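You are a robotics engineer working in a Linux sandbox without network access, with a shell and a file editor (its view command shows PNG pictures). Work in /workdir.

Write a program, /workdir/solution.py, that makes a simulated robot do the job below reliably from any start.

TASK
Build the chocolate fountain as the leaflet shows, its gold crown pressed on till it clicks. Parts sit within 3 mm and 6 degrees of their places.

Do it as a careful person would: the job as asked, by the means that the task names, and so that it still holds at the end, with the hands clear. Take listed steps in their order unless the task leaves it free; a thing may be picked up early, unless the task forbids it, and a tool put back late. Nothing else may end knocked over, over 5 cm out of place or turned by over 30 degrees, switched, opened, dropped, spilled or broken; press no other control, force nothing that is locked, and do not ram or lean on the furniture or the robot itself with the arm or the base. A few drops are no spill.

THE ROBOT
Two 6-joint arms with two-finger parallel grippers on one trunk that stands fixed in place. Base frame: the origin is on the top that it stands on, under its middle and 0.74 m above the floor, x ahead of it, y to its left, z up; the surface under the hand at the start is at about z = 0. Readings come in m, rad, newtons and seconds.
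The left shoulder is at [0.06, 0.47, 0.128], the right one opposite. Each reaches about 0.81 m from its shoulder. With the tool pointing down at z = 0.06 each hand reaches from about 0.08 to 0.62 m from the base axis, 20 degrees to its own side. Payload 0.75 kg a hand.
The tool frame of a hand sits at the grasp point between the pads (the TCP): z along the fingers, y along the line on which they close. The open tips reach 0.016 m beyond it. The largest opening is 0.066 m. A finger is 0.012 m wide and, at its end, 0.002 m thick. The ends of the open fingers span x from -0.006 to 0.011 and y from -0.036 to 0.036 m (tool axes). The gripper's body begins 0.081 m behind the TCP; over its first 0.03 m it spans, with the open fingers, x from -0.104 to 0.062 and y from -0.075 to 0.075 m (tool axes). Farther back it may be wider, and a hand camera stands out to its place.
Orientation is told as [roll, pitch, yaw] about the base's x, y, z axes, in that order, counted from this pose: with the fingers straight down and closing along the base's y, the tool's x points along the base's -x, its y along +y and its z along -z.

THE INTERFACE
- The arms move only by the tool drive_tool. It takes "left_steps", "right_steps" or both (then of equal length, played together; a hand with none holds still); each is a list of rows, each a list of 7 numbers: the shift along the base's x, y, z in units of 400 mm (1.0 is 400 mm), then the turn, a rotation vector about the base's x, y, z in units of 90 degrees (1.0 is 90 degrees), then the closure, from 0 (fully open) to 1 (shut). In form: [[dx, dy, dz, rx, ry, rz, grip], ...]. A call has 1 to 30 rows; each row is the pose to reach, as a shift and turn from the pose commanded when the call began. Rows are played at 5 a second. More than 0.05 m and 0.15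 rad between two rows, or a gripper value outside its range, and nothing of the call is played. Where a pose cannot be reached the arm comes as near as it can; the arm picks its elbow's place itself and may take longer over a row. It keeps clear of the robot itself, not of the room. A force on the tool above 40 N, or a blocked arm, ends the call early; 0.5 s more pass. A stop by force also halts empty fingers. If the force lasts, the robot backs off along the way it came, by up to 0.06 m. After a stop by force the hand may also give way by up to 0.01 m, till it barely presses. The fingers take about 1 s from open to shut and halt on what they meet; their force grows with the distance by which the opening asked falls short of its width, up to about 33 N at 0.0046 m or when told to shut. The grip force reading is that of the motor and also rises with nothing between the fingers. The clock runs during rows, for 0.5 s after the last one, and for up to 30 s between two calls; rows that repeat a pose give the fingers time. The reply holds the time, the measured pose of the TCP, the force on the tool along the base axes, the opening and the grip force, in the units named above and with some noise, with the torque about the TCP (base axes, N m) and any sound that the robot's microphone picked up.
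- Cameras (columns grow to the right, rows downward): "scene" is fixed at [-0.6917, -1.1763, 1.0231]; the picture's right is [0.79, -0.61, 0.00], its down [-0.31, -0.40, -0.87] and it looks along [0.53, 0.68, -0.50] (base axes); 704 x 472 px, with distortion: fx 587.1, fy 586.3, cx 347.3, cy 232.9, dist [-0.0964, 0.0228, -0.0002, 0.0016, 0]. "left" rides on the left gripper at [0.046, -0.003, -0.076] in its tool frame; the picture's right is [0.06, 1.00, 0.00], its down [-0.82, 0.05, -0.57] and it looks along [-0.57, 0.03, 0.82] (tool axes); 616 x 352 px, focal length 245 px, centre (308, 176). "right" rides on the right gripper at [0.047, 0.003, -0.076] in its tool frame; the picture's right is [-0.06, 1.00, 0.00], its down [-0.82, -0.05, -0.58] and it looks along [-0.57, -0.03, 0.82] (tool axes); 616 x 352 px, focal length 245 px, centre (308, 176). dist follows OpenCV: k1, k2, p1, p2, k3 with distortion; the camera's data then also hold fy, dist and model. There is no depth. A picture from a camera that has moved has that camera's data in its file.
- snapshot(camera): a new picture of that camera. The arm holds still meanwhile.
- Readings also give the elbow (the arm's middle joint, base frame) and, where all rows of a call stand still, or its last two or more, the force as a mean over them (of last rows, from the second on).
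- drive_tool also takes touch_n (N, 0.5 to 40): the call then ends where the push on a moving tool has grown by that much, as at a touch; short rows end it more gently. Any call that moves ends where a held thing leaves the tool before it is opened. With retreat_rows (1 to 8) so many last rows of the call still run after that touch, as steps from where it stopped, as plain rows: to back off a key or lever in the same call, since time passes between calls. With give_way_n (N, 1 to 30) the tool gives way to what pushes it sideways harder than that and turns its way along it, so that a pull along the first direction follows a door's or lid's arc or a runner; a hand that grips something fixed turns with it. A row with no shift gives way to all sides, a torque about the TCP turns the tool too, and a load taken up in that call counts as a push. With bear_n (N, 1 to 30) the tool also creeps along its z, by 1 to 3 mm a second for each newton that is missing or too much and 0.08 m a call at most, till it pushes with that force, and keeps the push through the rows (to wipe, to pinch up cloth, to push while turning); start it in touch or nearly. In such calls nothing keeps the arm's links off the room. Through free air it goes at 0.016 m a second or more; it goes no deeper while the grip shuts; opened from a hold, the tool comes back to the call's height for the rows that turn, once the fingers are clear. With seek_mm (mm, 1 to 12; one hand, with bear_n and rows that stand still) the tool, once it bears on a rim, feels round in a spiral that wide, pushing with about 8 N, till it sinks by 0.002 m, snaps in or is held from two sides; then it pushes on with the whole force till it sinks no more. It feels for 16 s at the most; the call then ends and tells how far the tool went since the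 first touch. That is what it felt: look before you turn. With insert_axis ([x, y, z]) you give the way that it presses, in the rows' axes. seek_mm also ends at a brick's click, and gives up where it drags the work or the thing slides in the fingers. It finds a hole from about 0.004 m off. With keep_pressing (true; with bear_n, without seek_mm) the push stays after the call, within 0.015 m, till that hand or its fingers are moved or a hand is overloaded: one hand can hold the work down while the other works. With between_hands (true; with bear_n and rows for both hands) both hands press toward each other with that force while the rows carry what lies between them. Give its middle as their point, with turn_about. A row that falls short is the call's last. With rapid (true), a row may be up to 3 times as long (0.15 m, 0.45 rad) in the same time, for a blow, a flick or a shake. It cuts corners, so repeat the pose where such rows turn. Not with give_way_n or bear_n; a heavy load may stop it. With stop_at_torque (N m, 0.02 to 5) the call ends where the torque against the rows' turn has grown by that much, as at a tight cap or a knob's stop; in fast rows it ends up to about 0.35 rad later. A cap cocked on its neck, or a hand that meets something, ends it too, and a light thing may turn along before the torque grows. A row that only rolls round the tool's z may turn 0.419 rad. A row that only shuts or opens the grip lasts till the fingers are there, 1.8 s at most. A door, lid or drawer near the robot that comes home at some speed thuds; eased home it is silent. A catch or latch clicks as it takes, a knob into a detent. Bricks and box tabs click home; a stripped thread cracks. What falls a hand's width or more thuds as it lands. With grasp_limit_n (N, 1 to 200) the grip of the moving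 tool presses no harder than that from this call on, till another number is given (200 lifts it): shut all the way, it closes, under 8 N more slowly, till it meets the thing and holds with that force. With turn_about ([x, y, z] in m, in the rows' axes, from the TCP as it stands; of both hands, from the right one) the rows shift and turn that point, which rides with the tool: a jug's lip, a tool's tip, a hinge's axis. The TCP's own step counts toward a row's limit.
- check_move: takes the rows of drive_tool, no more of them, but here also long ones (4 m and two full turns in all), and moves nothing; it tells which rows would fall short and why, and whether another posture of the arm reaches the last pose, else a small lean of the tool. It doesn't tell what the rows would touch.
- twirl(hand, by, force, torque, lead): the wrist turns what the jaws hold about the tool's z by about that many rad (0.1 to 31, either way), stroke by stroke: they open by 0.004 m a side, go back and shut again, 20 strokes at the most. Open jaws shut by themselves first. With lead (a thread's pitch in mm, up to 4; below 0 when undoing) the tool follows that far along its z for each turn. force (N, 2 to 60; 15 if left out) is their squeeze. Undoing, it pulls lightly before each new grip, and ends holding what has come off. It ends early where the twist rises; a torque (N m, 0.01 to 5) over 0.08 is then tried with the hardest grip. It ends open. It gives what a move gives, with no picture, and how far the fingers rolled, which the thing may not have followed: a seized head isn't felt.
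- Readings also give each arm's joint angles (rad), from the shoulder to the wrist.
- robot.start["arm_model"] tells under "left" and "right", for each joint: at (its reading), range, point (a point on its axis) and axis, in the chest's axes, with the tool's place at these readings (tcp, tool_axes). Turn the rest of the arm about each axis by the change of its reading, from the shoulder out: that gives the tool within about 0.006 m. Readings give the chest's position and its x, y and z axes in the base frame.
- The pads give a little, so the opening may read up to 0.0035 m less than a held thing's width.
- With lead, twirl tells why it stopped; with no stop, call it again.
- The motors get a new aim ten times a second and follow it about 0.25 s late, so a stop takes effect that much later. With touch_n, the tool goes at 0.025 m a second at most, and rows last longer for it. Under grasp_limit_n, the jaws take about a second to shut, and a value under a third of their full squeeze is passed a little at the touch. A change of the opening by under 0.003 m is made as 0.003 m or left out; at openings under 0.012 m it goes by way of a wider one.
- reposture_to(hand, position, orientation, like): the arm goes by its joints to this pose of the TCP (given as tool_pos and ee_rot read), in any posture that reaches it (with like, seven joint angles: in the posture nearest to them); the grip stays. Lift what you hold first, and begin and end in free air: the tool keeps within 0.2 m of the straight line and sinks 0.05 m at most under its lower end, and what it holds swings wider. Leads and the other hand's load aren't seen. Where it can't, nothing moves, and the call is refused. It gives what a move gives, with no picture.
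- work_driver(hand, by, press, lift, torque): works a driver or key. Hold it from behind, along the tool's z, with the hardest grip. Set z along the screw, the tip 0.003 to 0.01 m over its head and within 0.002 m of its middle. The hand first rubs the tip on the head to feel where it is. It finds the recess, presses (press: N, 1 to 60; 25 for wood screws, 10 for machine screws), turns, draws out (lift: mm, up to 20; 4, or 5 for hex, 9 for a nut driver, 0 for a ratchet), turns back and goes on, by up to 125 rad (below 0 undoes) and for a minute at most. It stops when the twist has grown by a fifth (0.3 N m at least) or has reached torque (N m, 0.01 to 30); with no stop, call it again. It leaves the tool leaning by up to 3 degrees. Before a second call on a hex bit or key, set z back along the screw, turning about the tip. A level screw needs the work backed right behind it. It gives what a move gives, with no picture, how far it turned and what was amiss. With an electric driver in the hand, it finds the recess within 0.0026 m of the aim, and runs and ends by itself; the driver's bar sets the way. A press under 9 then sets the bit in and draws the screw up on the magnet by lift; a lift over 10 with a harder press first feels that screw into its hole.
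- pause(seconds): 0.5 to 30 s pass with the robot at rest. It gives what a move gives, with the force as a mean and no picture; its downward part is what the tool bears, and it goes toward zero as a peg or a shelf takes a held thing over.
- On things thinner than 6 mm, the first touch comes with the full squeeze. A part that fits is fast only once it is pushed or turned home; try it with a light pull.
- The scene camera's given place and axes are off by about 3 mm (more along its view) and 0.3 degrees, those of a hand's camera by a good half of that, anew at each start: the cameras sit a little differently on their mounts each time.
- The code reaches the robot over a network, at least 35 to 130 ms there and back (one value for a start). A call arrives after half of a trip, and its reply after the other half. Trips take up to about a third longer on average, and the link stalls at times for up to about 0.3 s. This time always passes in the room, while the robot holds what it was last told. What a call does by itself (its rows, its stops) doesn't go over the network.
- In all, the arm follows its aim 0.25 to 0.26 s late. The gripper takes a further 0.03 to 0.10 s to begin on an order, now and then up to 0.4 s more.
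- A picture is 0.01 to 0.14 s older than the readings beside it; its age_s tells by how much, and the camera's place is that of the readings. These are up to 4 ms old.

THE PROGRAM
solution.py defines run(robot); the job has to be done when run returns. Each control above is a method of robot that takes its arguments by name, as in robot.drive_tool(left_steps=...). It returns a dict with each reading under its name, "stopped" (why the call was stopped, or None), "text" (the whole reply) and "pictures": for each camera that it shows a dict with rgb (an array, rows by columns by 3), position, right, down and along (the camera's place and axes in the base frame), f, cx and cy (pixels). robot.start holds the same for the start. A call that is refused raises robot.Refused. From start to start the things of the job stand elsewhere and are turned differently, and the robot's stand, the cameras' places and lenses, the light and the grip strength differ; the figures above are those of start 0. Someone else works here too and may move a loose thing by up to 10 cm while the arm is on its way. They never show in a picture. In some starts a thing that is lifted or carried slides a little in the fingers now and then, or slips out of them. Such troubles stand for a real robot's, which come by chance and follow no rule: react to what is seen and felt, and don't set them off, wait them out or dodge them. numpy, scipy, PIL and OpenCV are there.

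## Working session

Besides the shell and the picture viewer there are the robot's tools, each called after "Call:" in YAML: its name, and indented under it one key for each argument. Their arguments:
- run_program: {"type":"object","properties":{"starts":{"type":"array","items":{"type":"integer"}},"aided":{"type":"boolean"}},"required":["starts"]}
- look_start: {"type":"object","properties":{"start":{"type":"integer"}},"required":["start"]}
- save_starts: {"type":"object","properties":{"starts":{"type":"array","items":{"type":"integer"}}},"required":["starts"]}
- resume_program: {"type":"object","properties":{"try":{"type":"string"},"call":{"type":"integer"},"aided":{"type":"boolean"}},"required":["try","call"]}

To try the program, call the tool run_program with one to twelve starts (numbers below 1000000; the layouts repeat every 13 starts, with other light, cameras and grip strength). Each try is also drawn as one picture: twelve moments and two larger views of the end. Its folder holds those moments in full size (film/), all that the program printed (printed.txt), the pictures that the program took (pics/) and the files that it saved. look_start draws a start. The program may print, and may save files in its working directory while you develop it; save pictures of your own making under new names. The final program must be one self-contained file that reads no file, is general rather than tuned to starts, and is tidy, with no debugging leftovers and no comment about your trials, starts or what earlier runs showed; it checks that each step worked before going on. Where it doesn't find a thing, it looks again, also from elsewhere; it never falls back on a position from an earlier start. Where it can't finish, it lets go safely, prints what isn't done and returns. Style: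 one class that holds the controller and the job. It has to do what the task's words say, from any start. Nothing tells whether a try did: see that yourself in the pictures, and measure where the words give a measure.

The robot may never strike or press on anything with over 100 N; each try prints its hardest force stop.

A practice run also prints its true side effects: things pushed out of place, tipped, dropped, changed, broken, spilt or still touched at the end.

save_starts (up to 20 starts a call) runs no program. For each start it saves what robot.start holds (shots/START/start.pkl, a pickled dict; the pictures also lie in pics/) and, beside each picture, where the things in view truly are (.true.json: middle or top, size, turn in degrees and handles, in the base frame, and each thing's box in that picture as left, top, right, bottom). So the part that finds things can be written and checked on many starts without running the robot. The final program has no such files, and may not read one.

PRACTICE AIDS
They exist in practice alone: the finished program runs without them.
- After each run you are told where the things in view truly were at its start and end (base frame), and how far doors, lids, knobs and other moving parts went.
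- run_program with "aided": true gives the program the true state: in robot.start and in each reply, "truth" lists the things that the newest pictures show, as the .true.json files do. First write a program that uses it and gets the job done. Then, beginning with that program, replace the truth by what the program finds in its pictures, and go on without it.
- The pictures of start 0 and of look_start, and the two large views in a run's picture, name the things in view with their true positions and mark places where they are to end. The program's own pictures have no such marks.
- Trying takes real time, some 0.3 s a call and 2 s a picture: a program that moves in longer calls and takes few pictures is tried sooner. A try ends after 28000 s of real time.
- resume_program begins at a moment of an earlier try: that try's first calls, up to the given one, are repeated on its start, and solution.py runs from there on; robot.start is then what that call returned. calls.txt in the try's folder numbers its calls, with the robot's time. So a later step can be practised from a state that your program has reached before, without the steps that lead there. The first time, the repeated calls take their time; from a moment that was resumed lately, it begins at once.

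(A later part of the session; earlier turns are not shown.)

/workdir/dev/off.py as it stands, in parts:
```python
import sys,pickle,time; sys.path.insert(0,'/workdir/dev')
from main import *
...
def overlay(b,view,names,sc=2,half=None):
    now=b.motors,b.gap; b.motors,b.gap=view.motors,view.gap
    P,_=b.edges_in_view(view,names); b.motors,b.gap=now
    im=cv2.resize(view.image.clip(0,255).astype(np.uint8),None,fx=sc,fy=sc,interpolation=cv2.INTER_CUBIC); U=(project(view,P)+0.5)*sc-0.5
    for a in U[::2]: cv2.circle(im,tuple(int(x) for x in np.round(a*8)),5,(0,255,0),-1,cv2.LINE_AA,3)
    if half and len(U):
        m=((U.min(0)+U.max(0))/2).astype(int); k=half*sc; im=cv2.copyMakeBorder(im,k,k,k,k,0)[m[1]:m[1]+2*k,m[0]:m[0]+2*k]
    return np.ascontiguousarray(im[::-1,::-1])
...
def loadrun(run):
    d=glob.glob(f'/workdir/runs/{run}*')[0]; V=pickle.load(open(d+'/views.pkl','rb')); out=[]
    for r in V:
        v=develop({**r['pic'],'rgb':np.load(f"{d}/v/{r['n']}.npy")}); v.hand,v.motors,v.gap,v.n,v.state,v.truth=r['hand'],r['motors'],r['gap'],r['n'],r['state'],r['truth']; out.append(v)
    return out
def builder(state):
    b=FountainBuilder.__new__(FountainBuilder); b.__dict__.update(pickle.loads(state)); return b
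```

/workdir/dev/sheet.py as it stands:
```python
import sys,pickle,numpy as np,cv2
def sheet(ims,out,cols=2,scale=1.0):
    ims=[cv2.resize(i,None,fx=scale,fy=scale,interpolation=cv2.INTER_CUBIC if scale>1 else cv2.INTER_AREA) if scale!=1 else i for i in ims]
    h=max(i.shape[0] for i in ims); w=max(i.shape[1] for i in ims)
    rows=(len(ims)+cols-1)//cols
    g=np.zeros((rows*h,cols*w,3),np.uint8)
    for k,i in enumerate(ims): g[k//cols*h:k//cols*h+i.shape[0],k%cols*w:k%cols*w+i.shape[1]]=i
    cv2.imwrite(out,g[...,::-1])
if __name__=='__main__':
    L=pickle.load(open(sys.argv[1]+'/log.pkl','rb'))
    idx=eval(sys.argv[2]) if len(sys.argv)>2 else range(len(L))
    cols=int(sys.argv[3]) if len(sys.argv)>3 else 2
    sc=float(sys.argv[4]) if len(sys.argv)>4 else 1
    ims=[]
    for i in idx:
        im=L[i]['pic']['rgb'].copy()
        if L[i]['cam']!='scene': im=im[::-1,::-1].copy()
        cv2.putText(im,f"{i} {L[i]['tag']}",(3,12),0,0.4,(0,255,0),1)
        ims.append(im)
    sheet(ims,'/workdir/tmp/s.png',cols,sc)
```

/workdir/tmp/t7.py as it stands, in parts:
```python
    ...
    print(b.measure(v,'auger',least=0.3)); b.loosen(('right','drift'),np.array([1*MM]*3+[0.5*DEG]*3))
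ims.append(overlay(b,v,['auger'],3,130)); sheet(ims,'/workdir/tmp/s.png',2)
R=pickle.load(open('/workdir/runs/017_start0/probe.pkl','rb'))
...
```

```bash
cd /workdir; cut -c1-220 runs/021_start0/log.txt; tail -8 runs/021_start0/calls.txt; cat > tmp/show.py <<'E'
import sys; sys.path.insert(0,'/workdir/dev')
from off import *
V=loadrun(sys.argv[1]); ns=eval(sys.argv[2]); ims=[]
for i,v in enumerate(V):
    if v.n in ns:
        b=builder(V[min(i+1,len(V)-1)].state if len(sys.argv)>4 and sys.argv[4]=='next' else v.state)
        im=overlay(b,v,list(b.things),2) if (len(sys.argv)<4 or sys.argv[3]!='raw') else cv2.resize(v.image.clip(0,255).astype(np.uint8)[::-1,::-1],None,fx=2,fy=2,interpolation=cv2.INTER_CUBIC)
        cv2.putText(im,f'{v.n} {v.hand}',(5,25),0,0.8,(255,255,0),2); ims.append(im)
sheet(ims,'/workdir/tmp/s.png',2 if len(ims)>1 else 1,0.75 if len(ims)>1 else 1)
E
python3 tmp/show.py 021 "range(290,300)"
```

```text
   ! 277 check_move None ['every row is in reach']
PLAN large tier right tilt 54 yaw 22 space 34 q [ 74.8   6.3 144.2  77.5 -40.9 -36.3]
  drive 280 right cmd [0. 0. 0.]  got [ 0.1 -1.  -0. ] [-0.1 -0.  -0.2] gap 66.1 F [ 3.6  8.1 -3.1]  
    fit 282 right large tier+0 n324 sc 0.76 sur 0.6 [ 0.7 -0.1  0.6] [-0.  -0.  -0.1]
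    fit 282 right large tier+0 n324 sc 0.76 sur 0.1 [ 0.7 -0.1  0.6] [-0.1 -0.1 -0.1]
    fit 287 right large tier+0 n352 sc 0.71 sur 1.0 [0.1 0.4 0.1] [ 0.4 -0.  -0. ]
    fit 287 right large tier+0 n352 sc 0.71 sur 0.9 [0.1 0.4 0.1] [ 0.4 -0.  -0. ]
  drive 288 right cmd [-0.4 -2.2 -3.6] [-0. -0. -0.] got [-0.5 -4.  -4.3] [-0.5 -0.1 -0.3] gap 66.1 F [1.8 0.9 5.2]  
    fit 289 right large tier+0 n353 sc 0.74 sur 0.6 [0.1 0.1 0.1] [ 0.3 -0.  -0. ]
    fit 289 right large tier+0 n353 sc 0.74 sur 0.5 [0.1 0.1 0.1] [ 0.3 -0.  -0. ]
  drive 290 right cmd [ 33.8  15.8 -25.6] [-0. -0.  0.] got [ 32.7  11.  -27.9] [-0.7 -0.4  0. ] gap 66.1 F [-2.5 -8.1  2.8]  
    fit 291 right large tier+0 n452 sc 0.65 sur 1.9 [0.1 0.7 0.5] [ 0. -0.  0.]
    fit 291 right large tier+0 n452 sc 0.65 sur 1.2 [0.1 0.7 0.5] [ 0. -0.  0.]
  drive 292 right cmd [ 21.6  13.3 -13. ] [ 0. -0.  0.] got [ 21.   13.  -13.3] [ 0. -0.  0.] gap 66.1 F [-4.3 -7.8  3.1]  
    fit 293 right large tier+0 n520 sc 0.59 sur 0.4 [ 0.2 -0.1 -0.2] [-0.1 -0.  -0. ]
    fit 293 right large tier+0 n520 sc 0.59 sur 0.1 [ 0.2 -0.1 -0.2] [-0.1  0.  -0. ]
  drive 294 right cmd [ 13.8   6.  -10.3] [ 0. -0.  0.] got [13.5  5.9 -9.9] [ 0.   0.1 -0.1] gap 66.1 F [-4.4 -7.6  4.7]  
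  drive 295 right cmd [0. 0. 0.]  got [ 0.2  0.3 -0. ] [-0. -0. -0.] gap 52.8 F [-2.  -8.2  2.9]  
    fit 296 right large tier+0 n521 sc 0.69 sur 0.6 [ 1.1  0.1 -0.2] [ 0.1 -0.3 -0.1]
    fit 296 right large tier+0 n521 sc 0.68 sur 0.6 [ 1.1  0.1 -0.1] [-0.  -1.1 -0.1]
  drive 297 right cmd [ 0. -0. 60.] [0. 0. 0.] got [-0.8  0.6 48.2] [-1.3  0.8  0.2] gap 52.8 F [-0.2  0.5 -9.2]  
    fit 298 right large tier+0 n526 sc 0.68 sur 2.7 [ 0.   0.1 -0.4] [-0.3 -0.6  0.3]
    fit 298 right large tier+0 n526 sc 0.65 sur 1.8 [ 0.2  0.  -0.4] [-0.5 -3.6  0.3]
MARK picked large tier call 298
   ! 299 reposture_to stopped (right hand): the held thing left the tool; the commanded pose is now the measured one ['heard: thud', 'stopped (right hand): the held thing left the tool; the commanded pose is now the meas
292 302.7 s drive_tool
293 302.7 s snapshot
294 304.0 s drive_tool
295 305.6 s drive_tool
296 305.7 s snapshot
297 309.7 s drive_tool
298 309.8 s snapshot
299 312.0 s reposture_to
```

View /workdir/tmp/s.png

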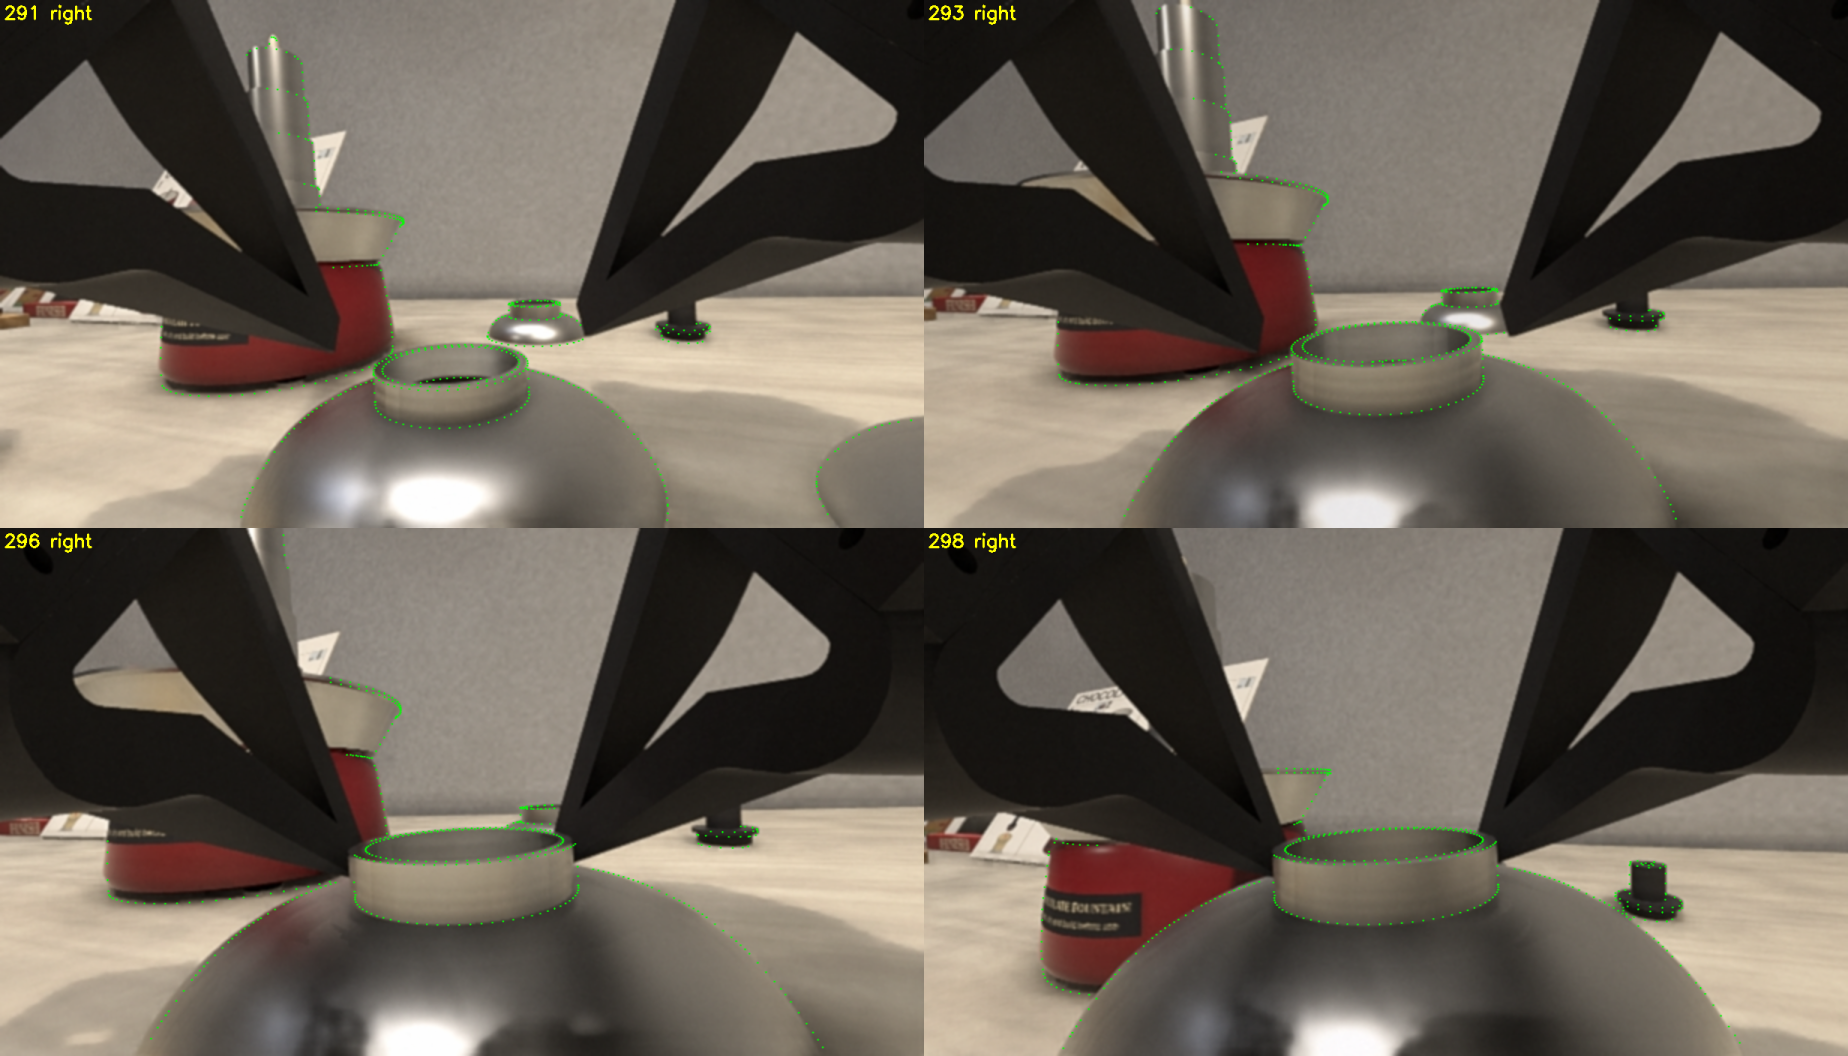

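```bash
cd /workdir && wc -l dev/src/*.py && cat dev/src/a_geom.py dev/src/b_shapes.py
```

```text
  217 dev/src/a_geom.py
  154 dev/src/b_shapes.py
  179 dev/src/c_vision.py
   34 dev/src/d_plan.py
  220 dev/src/e_state.py
  186 dev/src/f_move.py
  140 dev/src/g_find.py
   93 dev/src/h_pick.py
   99 dev/src/i_place.py
 1322 total
"""Builds the chocolate fountain: basin, auger, column, three tiers, crown and guide go onto the base.

One Kalman filter holds the arms' unknown errors and the poses of all things. It is fed by fitting
the things' outlines to the hand cameras' pictures. One hand carries a part while the other watches.
Lengths are in metres, except in the tables of shapes and grips, which are in millimetres.
"""
import itertools
from types import SimpleNamespace as Record

import cv2
import numpy as np
from scipy.spatial import ConvexHull
from scipy.spatial.transform import Rotation

MM = 1e-3
DEG = np.pi / 180
UP = np.array([0.0, 0.0, 1.0])
FINGERS_DOWN = np.diag([-1.0, 1.0, -1.0])


# ---------------------------------------------------------------- poses (4 x 4, also in batches)

def about(axis, angle):
    """Rotation about the y (1) or z (2) axis."""
    angle = np.asarray(angle, float)
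    i, j = (axis + 1) % 3, (axis + 2) % 3
    R = np.zeros(angle.shape + (3, 3))
    R[..., axis, axis] = 1
    R[..., i, i] = R[..., j, j] = np.cos(angle)
    R[..., j, i] = np.sin(angle)
    R[..., i, j] = -R[..., j, i]
    return R


def rotation(vector):
    return cv2.Rodrigues(np.array(vector, float))[0]


def rotation_vector(R):
    return Rotation.from_matrix(R).as_rotvec()


def attitude(yaw, tilt):
    """Tool axes with level jaws and the fingers leaning from the vertical by tilt, toward yaw."""
    return about(2, yaw) @ about(1, -np.asarray(tilt)) @ FINGERS_DOWN


def pose(place, R=np.eye(3)):
    place = np.asarray(place, float)
    T = np.zeros(np.broadcast_shapes(place.shape[:-1], R.shape[:-2]) + (4, 4))
    T[..., :3, :3], T[..., :3, 3], T[..., 3, 3] = R, place, 1
    return T


def inverse(T):
    return pose(-T[:3, 3] @ T[:3, :3], T[:3, :3].T)


def carry(T, points):
    return points @ np.swapaxes(T[..., :3, :3], -1, -2) + T[..., None, :3, 3]


def shifted(T, step):
    return pose(T[..., :3, 3] + step, T[..., :3, :3])


def backed(T, distance):
    """Tool poses drawn back along the fingers."""
    return shifted(T, -distance * T[..., :3, 2])


def motion(twist, centre):
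    """The pose change that shifts by twist[:3] and turns by twist[3:] about centre."""
    R = rotation(twist[3:])
    return pose(centre + twist[:3] - R @ centre, R)


def twist_between(start, end, centre):
    change = end @ inverse(start)
    return np.r_[carry(change, centre[None])[0] - centre, rotation_vector(change[:3, :3])]


def twist_basis(centre, axes=np.eye(3)):
    """Columns: the twists about the origin of unit shifts along, and turns about, axes at centre."""
    return np.block([[axes, np.cross(centre, axes.T).T], [np.zeros((3, 3)), axes]])


def tilt_of(T):
    return np.arccos(np.clip(T[2, 2], -1, 1))


def yaw_of(vector):
    return np.arctan2(vector[..., 1], vector[..., 0])


def wrap(angle, period=2 * np.pi):
    return (angle + period / 2) % period - period / 2


def unit(vectors):
    return vectors / (np.linalg.norm(vectors, axis=-1, keepdims=True) + 1e-12)


# ---------------------------------------------------------------- the arms

HANDS = ("left", "right")
OTHER = {"left": "right", "right": "left"}
SIDE = {"left": 1, "right": -1}
SHOULDER = {hand: np.array([0.06, 0.47 * SIDE[hand], 0.128]) for hand in HANDS}
UPPER_ARM, FOREARM, WRIST_TO_TOOL = np.array([0.0595, 0.0, 0.3]), 0.3, 0.1998
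JOINT_LOW = np.array([-3.054, -1.815, 0.035, -3.054, -1.833, -3.054])
JOINT_HIGH = np.array([3.054, 1.222, 3.107, 3.054, 2.199, 3.054])
LINK_WEIGHTS = (7.8, 7.8, 8.8)
OPENING = 0.066


def chain(hand, q):
    """The tool's pose, and each joint's origin and axis, at the joint angles q."""
    sense = -SIDE[hand]
    turret = about(2, sense * q[..., 0])
    upper = turret @ about(1, q[..., 1])
    fore = upper @ about(1, q[..., 2])
    fork = fore @ about(2, sense * q[..., 3])
    tool = fork @ about(1, q[..., 4]) @ about(2, sense * q[..., 5])
    elbow = SHOULDER[hand] + upper @ UPPER_ARM
    wrist = elbow + FOREARM * fore[..., 2]
    shoulder = np.broadcast_to(SHOULDER[hand], elbow.shape)
    origins = np.stack([shoulder, shoulder, elbow, wrist, wrist, wrist], -2)
    axes = np.stack([sense * turret[..., 2], turret[..., 1], turret[..., 1],
                     sense * fore[..., 2], fork[..., 1], sense * tool[..., 2]], -2)
    return pose(wrist + WRIST_TO_TOOL * tool[..., 2], tool), origins, axes


def joint_angles(hand, T, bend):
    """Joint angles for tool poses, with the wrist bent to the side bend (1 or -1); NaN out of reach."""
    sense, R = -SIDE[hand], T[..., :3, :3]
    wrist = T[..., :3, 3] - WRIST_TO_TOOL * R[..., 2] - SHOULDER[hand]
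    upper, crank = np.linalg.norm(UPPER_ARM), np.arctan2(UPPER_ARM[0], UPPER_ARM[2])
    cosine = ((wrist ** 2).sum(-1) - upper ** 2 - FOREARM ** 2) / (2 * upper * FOREARM)
    fold = np.arccos(np.where(np.abs(cosine) < 1, cosine, np.nan))
    heading = np.arctan2(wrist[..., 1], wrist[..., 0])
    lean = (np.arctan2(np.hypot(wrist[..., 0], wrist[..., 1]), wrist[..., 2])
            - np.arctan2(FOREARM * np.sin(fold), upper + FOREARM * cosine) - crank)
    M = np.swapaxes(about(2, heading) @ about(1, lean + fold + crank), -1, -2) @ R
    return np.stack([sense * heading, lean, fold + crank,
                     sense * np.arctan2(bend * M[..., 1, 2], bend * M[..., 0, 2]),
                     bend * np.arccos(np.clip(M[..., 2, 2], -1, 1)),
                     sense * np.arctan2(bend * M[..., 2, 1], -bend * M[..., 2, 0])], -1)


def gravity_torques(hand, q):
    """Torque on joints 1 to 4 from the arm's own weight, and from one newton in the jaws."""
    tool, origins, axes = chain(hand, q)

    def lever(point):
        return (np.cross(point - origins, -UP) * axes).sum(1)[1:5]

    centres = (origins[1:3].mean(0), origins[2:4].mean(0), tool[:3, 3] - 0.11 * tool[:3, 2])
    borne = ([1, 0, 0, 0], [1, 1, 0, 0], [1, 1, 1, 1])
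    own = sum(weight * lever(centre) * by for weight, centre, by in zip(LINK_WEIGHTS, centres, borne))
    return own, lever(tool[:3, 3])


def half_spaces(corners):
    return np.unique(ConvexHull(corners).equations.round(6), axis=0)


def hand_hulls(gap):
    """Convex pieces of a hand, as corners in the tool's frame."""
    tip = [(x, y, 14) for x in (-3, 10) for y in (0, 2)] + [
        (-11, 0, -50), (-26, 27, -50), (23, 0, -50), (23, 27, -50)]
    knee = [(x, y, z) for x, z in ((-11, -50), (30, -51), (15, -66), (17, -81), (-17, -81)) for y in (0, 26)]
    fingers = [(np.array(piece) * MM + [0, gap / 2, 0]) * [1, side, 1]
               for piece in (tip, knee) for side in (1, -1)]
    boxes = (((-30, 30), (-75, 75), (-115, -81)), ((-104, 64), (-28, 28), (-140, -81)),
             ((-40, 40), (-40, 40), (-230, -115)))
    return fingers + [np.array(list(itertools.product(*box))) * MM for box in boxes]


def finger_balls(gap):
    """Rows of x, y, z and radius in the tool's frame."""
    balls = []
    for t in np.linspace(0, 1, 7):
        radius = 2 + 12 * t
        for x, side in itertools.product((-2 - 10 * t, 9 + 7 * t), (1, -1)):
            balls.append((x, side * (gap / 2 / MM + radius), 13 - 75 * t, radius))
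    return np.array(balls) * MM


PALM_BALLS = MM * np.array(
    [(x, y, -96, 15) for x in (-15, 0, 15) for y in np.linspace(-60, 60, 7)]
    + [(x, y, -98, 17) for x in np.linspace(-87, 45, 8) for y in (-14, 14)]
    + [(46, 0, -78, 16), (-78, 0, -125, 28), (-40, 0, -125, 30), (35, 0, -120, 27)]
    + [(0, 0, z, 42) for z in (-130, -165, -200)])


def arm_balls(hand, q, gap):
    """The fingers, the palm, the forearm and the upper arm, each as balls in the arm's frame."""
    tool, origins, _ = chain(hand, q)
    share = np.linspace(0, 1, 7)[:, None]

    def with_radius(centres, radius):
        return np.concatenate([centres, np.broadcast_to(radius, centres.shape[:-1])[..., None]], -1)

    def link(a, b):
        return with_radius(origins[..., a:a + 1, :] * (1 - share) + origins[..., b:b + 1, :] * share, 0.04)

    fingers, palm = (with_radius(carry(tool, b[:, :3]), b[:, 3]) for b in (finger_balls(gap), PALM_BALLS))
    return fingers, palm, link(2, 3), link(1, 2)


def ball_gap(a, b):
    """The least distance between each set of balls in a and the balls b."""
    apart = (a[..., :3] ** 2).sum(-1)[..., None] + (b[:, :3] ** 2).sum(1) - 2 * a[..., :3] @ b[:, :3].T
    return (np.sqrt(np.maximum(apart, 0)) - a[..., 3:] - b[:, 3]).min((-1, -2))


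# ---------------------------------------------------------------- the things

SHARP, ROUND, UNSEEN = 1, 0, -1
FIELD_REACH = 120


def turned(profile, tint=None, probes=(), helix=None, solid=None):
    """A turned thing. profile: radius, height and kind of edge, counter-clockwise round its section.

    probes are rings that show the colour tint; solid is the section that hides and blocks, if other.
    """
    rows = np.array(profile + profile[:1], float)
    section = rows[:, :2] if solid is None else np.array(solid + solid[:1], float)
    r, z = rows[:, 0] * MM, rows[:, 1] * MM
    normals = unit(np.c_[np.diff(z), -np.diff(r)])
    radius, height = section.max(0)
    field = np.ones((int(height) + 2 * FIELD_REACH, int(radius) + FIELD_REACH), np.uint8)
    cv2.fillPoly(field, [np.round(section + [0, FIELD_REACH]).astype(np.int32)], 0)
    return Record(r=r, z=z, kind=rows[:, 2], normals=normals, section=section * MM, radius=radius * MM,
                  height=height * MM, tint=tint, probes=np.array(probes) * MM, helix=helix, clarity=0.7 if helix else 1,
                  field=cv2.distanceTransform(field, cv2.DIST_L2, cv2.DIST_MASK_PRECISE) * MM)


def tier(radius, height, bore):
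    collar, shoulder = bore + 3, height - 11
    dome = [(radius + (collar - radius) * t,
             0.6 + (shoulder - 0.6) * t * (1 + (1 - t) * (1.35 + 0.95 * (1 - 2 * t))), ROUND)
            for t in (0, 0.08, 0.18, 0.3, 0.45, 0.6, 0.8)]
    return turned([(radius - 2, 0, UNSEEN), (radius, 0, SHARP)] + dome + [
        (collar, shoulder, SHARP), (collar, height, SHARP), (bore, height, SHARP), (bore, height - 13.4, SHARP),
        (collar, height - 13.5, UNSEEN), (0.75 * radius, 0.55 * shoulder, UNSEEN)])


SHAPES = {
    "base": turned([(0, 0.5, UNSEEN), (77.8, 0.5, SHARP), (77.9, 12, ROUND), (76.4, 35, ROUND), (72.4, 63.4, ROUND),
                    (69.2, 69.4, ROUND), (62.3, 70, SHARP), (7.9, 70, SHARP), (7.9, 100.4, ROUND),
                    (6.5, 102, UNSEEN), (4.5, 102, UNSEEN), (4.5, 115, UNSEEN), (0, 115, UNSEEN)],
                   "red", [(68, 69)]),
    "basin": turned([(8.2, 0, UNSEEN), (68.7, 0, SHARP), (89, 31.8, ROUND), (90.9, 32.8, SHARP), (90.9, 35, SHARP),
                     (85.3, 35, SHARP), (69, 6.2, SHARP), (65, 4, UNSEEN), (15.5, 4, SHARP),
                     (15.5, 28.3, ROUND), (13.8, 30, SHARP), (8.2, 30, SHARP)]),
    "holder": turned([(0, 0, UNSEEN), (35.8, 0, SHARP), (35.8, 7.6, SHARP), (8, 7.7, UNSEEN), (8, 20, UNSEEN),
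                      (0, 20, UNSEEN)], "dark", [(27, 7.6)]),
    "auger": turned([(0, 0, UNSEEN), (13.6, 0, SHARP), (13.6, 17.5, SHARP), (6.9, 17.6, UNSEEN), (6.9, 120, SHARP),
                     (3, 120, ROUND), (3, 142, ROUND), (1.5, 145, ROUND), (0, 145, UNSEEN)],
                    helix=(13.5 * MM, 14 * MM, 6.75, (115 * MM, 117 * MM)),
                    solid=[(0, 0), (13.5, 0), (13.5, 117), (7, 117), (7, 120), (3, 120), (3, 145), (0, 145)]),
    "column": turned([(15.8, 0, UNSEEN), (26.45, 0, SHARP), (26.45, 58, SHARP), (23.95, 58, SHARP),
                      (23.95, 93, SHARP), (21.45, 93, SHARP), (21.45, 125, SHARP), (18.95, 125, SHARP),
                      (18.95, 155, SHARP), (15.8, 155, SHARP)]),
    "large tier": tier(67.4, 34, 24.4),
    "medium tier": tier(54.6, 31, 21.9),
    "small tier": tier(42.7, 28, 19.4),
    "crown": turned([(19.5, 0, UNSEEN), (23, 0, SHARP), (23, 16, ROUND), (29, 26, SHARP), (26, 26, SHARP),
                     (20, 16, ROUND), (20, 15, SHARP), (16, 15, SHARP), (16, 10, SHARP), (19.5, 10, UNSEEN)],
                    "gold", [(24, 23)]),
    "guide": turned([(3.4, 0, UNSEEN), (13.8, 0, SHARP), (13.8, 7.8, UNSEEN), (18.5, 7.8, SHARP),
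                     (18.5, 10.8, SHARP), (10, 10.8, ROUND), (10, 34, SHARP), (3.4, 34, SHARP)],
                    "dark", [(14, 10.8), (6, 34)]),
}
LABEL_RADIUS, LABEL_HEIGHTS, LABEL_SPAN = 76.4 * MM, (31 * MM, 36 * MM, 41 * MM), 60
LEAFLET_FACE = np.array([(-96, -210, 0), (-96, 210, 0), (39, 210, 265), (39, -210, 265)]) * MM
LEAFLET_HULL = half_spaces(np.vstack([LEAFLET_FACE, LEAFLET_FACE[:2] * [-1, 1, 1]]))
MAST_FOOT = turned([(0, 0, UNSEEN), (55, 0, UNSEEN), (55, 600, UNSEEN), (0, 600, UNSEEN)])
ARM_FOOT = turned([(0, 0, UNSEEN), (105, 0, UNSEEN), (105, 25, UNSEEN), (70, 25, UNSEEN), (70, 150, UNSEEN),
                   (0, 150, UNSEEN)])
FIXTURES = [(MAST_FOOT, pose([0, 0, 0]))] + [(ARM_FOOT, pose(SHOULDER[hand] * [1, 1, 0])) for hand in HANDS]


def distance_to(shape, T, points):
    """Distance of points from a turned thing at T, cut off at about FIELD_REACH."""
    local = (points - T[:3, 3]) @ T[:3, :3] / MM
    rows, columns = shape.field.shape
    row = np.clip(local[..., 2] + FIELD_REACH + 0.5, 0, rows - 1).astype(int)
    column = np.minimum(np.hypot(local[..., 0], local[..., 1]) + 0.5, columns - 1).astype(int)
    return shape.field[row, column]


def ring(radius, height, angles):
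    return np.c_[radius * np.cos(angles), radius * np.sin(angles), np.broadcast_to(height, angles.shape)]


def surface_balls(shape):
    """Small balls that cover a turned thing."""
    corners, angles = shape.section, np.arange(12) * np.pi / 6
    stops = [a + (b - a) * t for a, b in zip(corners, corners[1:])
             for t in np.arange(0, 1, 0.03 / np.linalg.norm(b - a))]
    points = np.vstack([ring(r, z, angles) for r, z in stops])
    return np.c_[points, np.full(len(points), 0.04 * shape.radius)]


def hidden_by_turned(section, points, eye, skin=0.25 * MM, start=1.2 * MM):
    """Which points a turned solid hides from the eye; both are given in its frame."""
    ray = eye - points
    length = np.linalg.norm(ray, axis=1, keepdims=True)
    (x, y, z), (dx, dy, dz) = points.T[..., None], (ray / length).T[..., None]
    step = np.diff(section, axis=0)
    inward = skin * unit(np.c_[-step[:, 1], step[:, 0]])
    (r0, z0), (r1, z1) = (section[:-1] + inward).T, (section[1:] + inward).T
    flat = np.abs(z1 - z0) < 1e-6
    with np.errstate(all="ignore"):
        t = (z0 - z) / dz
        r = np.hypot(x + t * dx, y + t * dy)
        hit = flat & (t > start) & (t < length) & (np.abs(r - (r0 + r1) / 2) < np.abs(r1 - r0) / 2 - skin)
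        slope = (r1 - r0) / (z1 - z0)
        here = r0 + slope * (z - z0)
        a, b = dx * dx + dy * dy - (slope * dz) ** 2, x * dx + y * dy - here * slope * dz
        root = np.sqrt(b * b - a * (x * x + y * y - here * here))
        for t in ((root - b) / a, (-root - b) / a):
            hit |= ~flat & (t > start) & (t < length) & ((z + t * dz - z0) * (z + t * dz - z1) < 0)
    return hit.any(1)


def hidden_by_hull(planes, points):
    """Which points a convex solid hides from an eye at the origin."""
    along = points @ planes[:, :3].T
    with np.errstate(all="ignore"):
        t = -planes[:, 3] / along
    return np.where(along < 0, t, 0).max(1).clip(0) < np.where(along > 0, t, 1).min(1).clip(None, 1)


def outline(shape, eye, spacing):
    """Points and tangents of the edges that a turned thing shows to the eye, all in its frame."""
    r, z, (nr, nz) = shape.r, shape.z, shape.normals.T
    away, bearing = np.hypot(eye[0], eye[1]), np.arctan2(eye[1], eye[0])
    points, tangents = [], []
    for i in range(len(nr)):
        if r[i] > 0 and shape.kind[i] != UNSEEN:
            angles = np.linspace(0, 2 * np.pi, max(12, int(2 * np.pi * r[i] / spacing)), endpoint=False)
            before, after = (nr[j] * (away * np.cos(angles - bearing) - r[i]) + nz[j] * (eye[2] - z[i]) > 0
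                             for j in (i - 1, i))
            angles = angles[before | after if shape.kind[i] == SHARP else before ^ after]
            points.append(ring(r[i], z[i], angles))
            tangents.append(ring(1, 0, angles + np.pi / 2))
        if nr[i] > 0.05 and max(shape.kind[i:i + 2]) != UNSEEN:
            cosine = (nr[i] * r[i] - nz[i] * (eye[2] - z[i])) / (nr[i] * away + 1e-12)
            if abs(cosine) < 1:
                count = max(1, int(np.hypot(r[i + 1] - r[i], z[i + 1] - z[i]) / spacing))
                t = np.tile((np.arange(count) + 0.5) / count, 2)
                angles = bearing + np.repeat([1, -1], count) * np.arccos(cosine)
                points.append(ring(r[i] + (r[i + 1] - r[i]) * t, z[i] + (z[i + 1] - z[i]) * t, angles))
                tangents.append(ring(-nz[i], nr[i], angles))
    if shape.helix:
        radius, pitch, turns, tops = shape.helix
        angles = -np.arange(0, 2 * np.pi * turns, spacing / radius)
        angles = angles[away * np.cos(angles - bearing) > radius]
        for top in tops:
            points.append(ring(radius, top + pitch * angles / (2 * np.pi), angles))
            tangents.append(unit(ring(radius, pitch / (2 * np.pi), angles + np.pi / 2)))
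    points, tangents = np.vstack(points), np.vstack(tangents)
    seen = ~hidden_by_turned(np.c_[r, z], points, eye)
    return points[seen], tangents[seen]
```

```bash
cd /workdir && cat dev/src/c_vision.py dev/src/d_plan.py
```

```text
# ---------------------------------------------------------------- pictures (all in the camera's frame)

EDGE_NOISE = 0.6


def develop(picture):
    """A picture with its lens and a map of its edges' directions, as doubled angles."""
    image = cv2.GaussianBlur(picture["rgb"].astype(np.float32), (0, 0), 0.6)
    gx, gy = (cv2.Sobel(image, cv2.CV_32F, *order) / 8 for order in ((1, 0), (0, 1)))
    xx, yy, xy = (gx * gx).mean(2), (gy * gy).mean(2), (gx * gy).mean(2)
    directions = np.dstack([xx - yy, 2 * xy]) / (xx + yy + 25)[..., None]
    return Record(image=image, directions=directions, f=picture["f"], size=np.array(image.shape[1::-1]),
                  centre=np.array([picture["cx"], picture["cy"]]) - 0.5)


def project(view, points):
    return points[..., :2] / np.maximum(points[..., 2:], 1e-3) * view.f + view.centre


def in_picture(view, points, border=4):
    pixels = project(view, points)
    return (points[..., 2] > 0.015) & ((pixels > border) & (pixels < view.size - 1 - border)).all(-1)


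def edge_normals(points, tangents):
    along = unit(tangents[..., :2] * points[..., 2:] - points[..., :2] * tangents[..., 2:])
    return np.stack([-along[..., 1], along[..., 0]], -1)


def nearest_edges(view, pixels, normals, reach):
    """For each pixel, the offset along its normal to the likeliest edge, and that edge's weight."""
    t = np.arange(-reach - 1, reach + 1.01, 0.5)
    line = pixels[:, None] + normals[:, None] * t[:, None]
    sideways = np.c_[-normals[:, 1], normals[:, 0]][:, None]
    colours = sum(cv2.remap(view.image, (line + k * sideways).astype(np.float32), None, cv2.INTER_CUBIC,
                            borderMode=cv2.BORDER_REPLICATE) for k in (-1, 0, 1)) / 3
    slope = np.sqrt(((colours[:, 2:] - colours[:, :-2]) ** 2).mean(2))
    a, b, c, t = slope[:, :-2], slope[:, 1:-1], slope[:, 2:], t[2:-2]
    peak = (b >= a) & (b > c) & (b > 2.5)
    best = np.arange(len(pixels)), (peak * b / (b + 8) * np.exp(-0.5 * (t / (0.8 * reach)) ** 2)).argmax(1)
    a, b, c = a[best], b[best], c[best]
    return t[best[1]] + 0.25 * (a - c) / np.minimum(a - 2 * b + c, -1e-6) * peak[best], \
        peak[best] * b * b / (b * b + 36)


def pixel_slopes(view, points, normals, centre):
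    """How far each point moves along its normal, in pixels, for a twist about centre."""
    depth = points[:, 2:]
    slope = np.c_[normals, -(normals * points[:, :2]).sum(1, keepdims=True) / depth] * view.f / depth
    return np.c_[slope, np.cross(points - centre, slope)]


def refine(view, points, tangents, centre, prior, twist, reaches):
    """Moves edge points onto the picture's edges. prior is the twist's information matrix."""
    for reach in reaches:
        T = motion(twist, centre)
        moved = carry(T, points)
        normals = edge_normals(moved, tangents @ T[:3, :3].T)
        offsets, strength = nearest_edges(view, project(view, moved), normals, reach)
        slopes, step = pixel_slopes(view, moved, normals, centre + twist[:3]), np.zeros(6)
        for _ in range(4):
            misses = offsets - slopes @ step
            weights = strength / (1 + (misses / (0.3 * reach)) ** 2) / EDGE_NOISE ** 2
            information = slopes.T @ (slopes * weights[:, None])
            step = np.linalg.solve(information + prior, slopes.T @ (weights * offsets) - prior @ twist)
        twist = twist + step
    score = (strength * (np.abs(offsets - slopes @ step) < 0.7)).mean()
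    return Record(twist=twist, information=information, score=score, surprise=twist @ prior @ twist)


def likely_twists(view, points, tangents, centre, spread, keep=4):
    """Twists within the covariance spread at which the points lie on many edges of their direction."""
    middle = points.mean(0)
    sway = pixel_slopes(view, np.array([middle, middle]), np.eye(2), centre)
    sway_spread = sway @ spread @ sway.T + 0.25 * np.eye(2)
    gain = spread @ sway.T @ np.linalg.inv(sway_spread)
    rest = spread - gain @ sway @ spread
    slopes = pixel_slopes(view, points, edge_normals(points, tangents), centre)
    blur = np.sqrt(((slopes @ rest) * slopes).sum(1).mean())
    reach = int(min(90, 3 + 3.5 * np.sqrt(np.diag(sway_spread).max())))
    border = reach + 60
    field = cv2.copyMakeBorder(cv2.GaussianBlur(view.directions, (0, 0), 1.2), *[border] * 4, cv2.BORDER_CONSTANT)
    shifts = np.dstack(np.meshgrid(*[np.arange(-reach, reach + 1)] * 2))
    penalty = 0.002 * ((shifts @ np.linalg.inv(sway_spread)) * shifts).sum(2)
    draws = np.random.default_rng(0).multivariate_normal(np.zeros(6), rest, int(min(70, 4 * blur ** 2)),
                                                         check_valid="ignore")
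    found = []
    for twist in np.vstack([np.zeros(6), 1.2 * draws]):
        T = motion(twist, centre)
        moved = carry(T, points)
        nx, ny = edge_normals(moved, tangents @ T[:3, :3].T).T
        pixels = np.clip(np.round(project(view, moved)), -59, view.size + 58).astype(int)
        low, high = pixels.min(0), pixels.max(0)
        template = np.zeros((*(high - low + 1)[::-1], 2), np.float32)
        np.add.at(template, tuple((pixels - low).T[::-1]), np.c_[nx * nx - ny * ny, 2 * nx * ny])
        (left, top), (right, bottom) = low + border - reach, high + border + reach + 1
        fit = cv2.matchTemplate(field[top:bottom, left:right], template, cv2.TM_CCORR) / len(points) - penalty
        for _ in range(2):
            best = np.unravel_index(fit.argmax(), fit.shape)
            wanted = project(view, moved.mean(0)) + shifts[best]
            guess = twist + gain @ shifts[best]
            guess += gain @ (wanted - project(view, carry(motion(guess, centre), middle[None])[0]))
            found.append((fit[best], guess))
            fit[np.abs(shifts - shifts[best]).max(2) < 4] = -1
    return [twist for _, twist in sorted(found, key=lambda entry: -entry[0])[:keep]]


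def tint_map(view, tint):
    red, green, blue = np.moveaxis(view.image, 2, 0)
    if tint == "red":
        return (red > 1.8 * green) & (red > 1.6 * blue) & (red > 45)
    if tint == "gold":
        return (red > 1.9 * blue) & (green > 1.5 * blue) & (green > 0.55 * red) & (red > 45)
    return view.image.max(2) < 0.45 * np.percentile(green, 85)


def read_map(view, layer, points):
    """A map's values where the points show, and whether they do."""
    seen = in_picture(view, points)
    column, row = np.moveaxis(np.where(seen[..., None], project(view, points) + 0.5, 0).astype(int), -1, 0)
    return layer[row, column], seen & view.free[row, column]


def edge_support(view, points, tangents):
    """For each set of edge points: the mean agreement with the picture, times the share seen; and that share."""
    directions, seen = read_map(view, view.soft, points)
    nx, ny = np.moveaxis(edge_normals(points, tangents), -1, 0)
    agreement = directions[..., 0] * (nx * nx - ny * ny) + directions[..., 1] * 2 * nx * ny
    return (agreement * seen).mean(-1), seen.mean(-1)


def turned_support(view, shape, places, count):
    """edge_support for a turned thing upright at each of the places, lessened where its colour is missing."""
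    eye, to_camera = view.camera[:3, 3] - places, inverse(view.camera).astype(np.float32)
    away = np.hypot(eye[:, 0], eye[:, 1])
    support, share = np.zeros((2, len(places)))
    showing = in_picture(view, carry(to_camera, places + UP * shape.height / 2), -30) & (away < 0.5)
    band = np.where(showing, away // 0.03, -1)
    tint = tint_map(view, shape.tint) if shape.tint else None
    for index in (np.flatnonzero(band == b) for b in np.unique(band[showing])):
        points, tangents = outline(shape, np.array([away[index].mean(), 0, eye[0, 2]]), shape.radius / 12)
        chosen = np.linspace(0, len(points) - 1, count).astype(int)
        T = to_camera @ pose(places[index], about(2, np.arctan2(eye[index, 1], eye[index, 0]))).astype(np.float32)
        support[index], share[index] = edge_support(
            view, carry(T, points[chosen].astype(np.float32)),
            tangents[chosen].astype(np.float32) @ np.swapaxes(T[:, :3, :3], 1, 2))
        if shape.tint:
            probes = np.vstack([ring(r, z, np.arange(8) * np.pi / 4) for r, z in shape.probes])
            tinted, seen = read_map(view, tint, carry(T, probes))
            support[index] *= np.minimum(1, 1.6 * (tinted & seen).sum(1) / np.maximum(seen.sum(1), 1))
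    return support, share


def leaflet_support(view, places, yaw):
    sides = np.roll(LEAFLET_FACE, -1, 0) - LEAFLET_FACE
    points = (LEAFLET_FACE + sides * np.linspace(0.02, 0.98, 16)[:, None, None]).reshape(-1, 3)
    T = inverse(view.camera) @ pose(places, about(2, yaw))
    return edge_support(view, carry(T, points), np.tile(unit(sides), (16, 1)) @ T[0, :3, :3].T)


def grid(xs, ys, step, height=0.0):
    x, y = np.meshgrid(np.arange(*xs, step), np.arange(*ys, step))
    return np.c_[x.ravel(), y.ravel(), np.full(x.size, height)]


def likely_places(views, shape, places, most=8):
    """Scores and places at which a turned thing best explains the pictures."""
    support, share = np.sum([turned_support(view, shape, places, 48) for view in views], axis=0)
    score, peaks = support / (share + 0.5), []
    for _ in range(most):
        peaks.append(places[score.argmax()])
        score[np.linalg.norm(places - peaks[-1], axis=1) < 0.015] = -1
    around = np.array(peaks)[:, None] + grid((-4.5 * MM, 5 * MM), (-4.5 * MM, 5 * MM), 1.5 * MM)
    support, share = np.stack([turned_support(view, shape, around.reshape(-1, 3), 120) for view in views],
                              axis=1).reshape(2, len(views), most, -1)
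    scores = support.max(2).sum(0) / (share.mean(2).sum(0) + 0.4)
    return list(zip(scores, around[np.arange(most), support.sum(0).argmax(1)]))


# ---------------------------------------------------------------- the workplace and the steps

TABLE = ((0.03, 0.74), (-0.68, 0.56))
CLUTTER_HEIGHT, TALLEST_THING = 0.09, 0.18
SHOULDER_GIVE = 0.0036
REST = (20, 0.22, 0.33, 10)
SURVEY = ((70, 0.22, 0.31, -10), (70, 0.14, 0.31, 0), (-10, 0.14, 0.31, 0), (0, 0.26, 0.31, -10),
          (40, 0.22, 0.31, -10), (30, 0.34, 0.31, 0), (20, 0.38, 0.31, 20), (40, 0.42, 0.31, 0))
CALIBRATION = ((0, 50), (35, 45), (-35, 45), (0, 35))
SIGHT_OFF_FINGERS = 0.2
APPROACH, LIFT = (0.09, 0.045, 0.018, 0.0), 0.06
FINGER_CORNER, PAD_WIDTH = np.array([10, 0, 15]) * MM, 13 * MM


def part(tilts, gates, **lengths):
    return Record(tilts=np.array(tilts) * DEG, gates=[(onto, mm * MM) for onto, mm in gates.items()],
                  **{key: mm * MM for key, mm in lengths.items()})


# In the leaflet's order. A part is gripped where it is width thick, the fingers leaning by one of tilts,
# their lowest corner tip above its foot and their ends depth beyond its axis. Its hole's mouth lies mouth
# above its foot, and its foot ends seat above the table. On the way down, the mouth meets a close fit on
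# each thing named in gates, so far above the seat.
PARTS = {
    "basin": part((30, 35, 40), {"base": 32}, width=31, tip=11, depth=17, mouth=0, seat=70),
    "auger": part((35, 42, 49), {"base": 13}, width=26, tip=75, depth=16, mouth=0, seat=102),
    "column": part((54, 58, 62, 66), {"auger": 146, "basin": 26}, width=48, tip=64, depth=16, mouth=0, seat=74),
    "large tier": part((46, 50, 54), {"column": 35}, width=55, tip=24.5, depth=7, mouth=20, seat=112),
    "medium tier": part((46, 50, 54), {"column": 32}, width=50, tip=21.5, depth=7, mouth=17, seat=150),
    "small tier": part((42, 46, 50, 54), {"column": 30}, width=45, tip=18.5, depth=7, mouth=14, seat=185),
    "crown": part((42, 46, 50, 54), {"column": 10}, width=58, tip=14, depth=14, mouth=0, seat=219),
    "guide": part((0, 15, 30, 42, 50), {"auger": 21, "column": 8}, width=20, tip=20, depth=11, mouth=0, seat=226),
}
```

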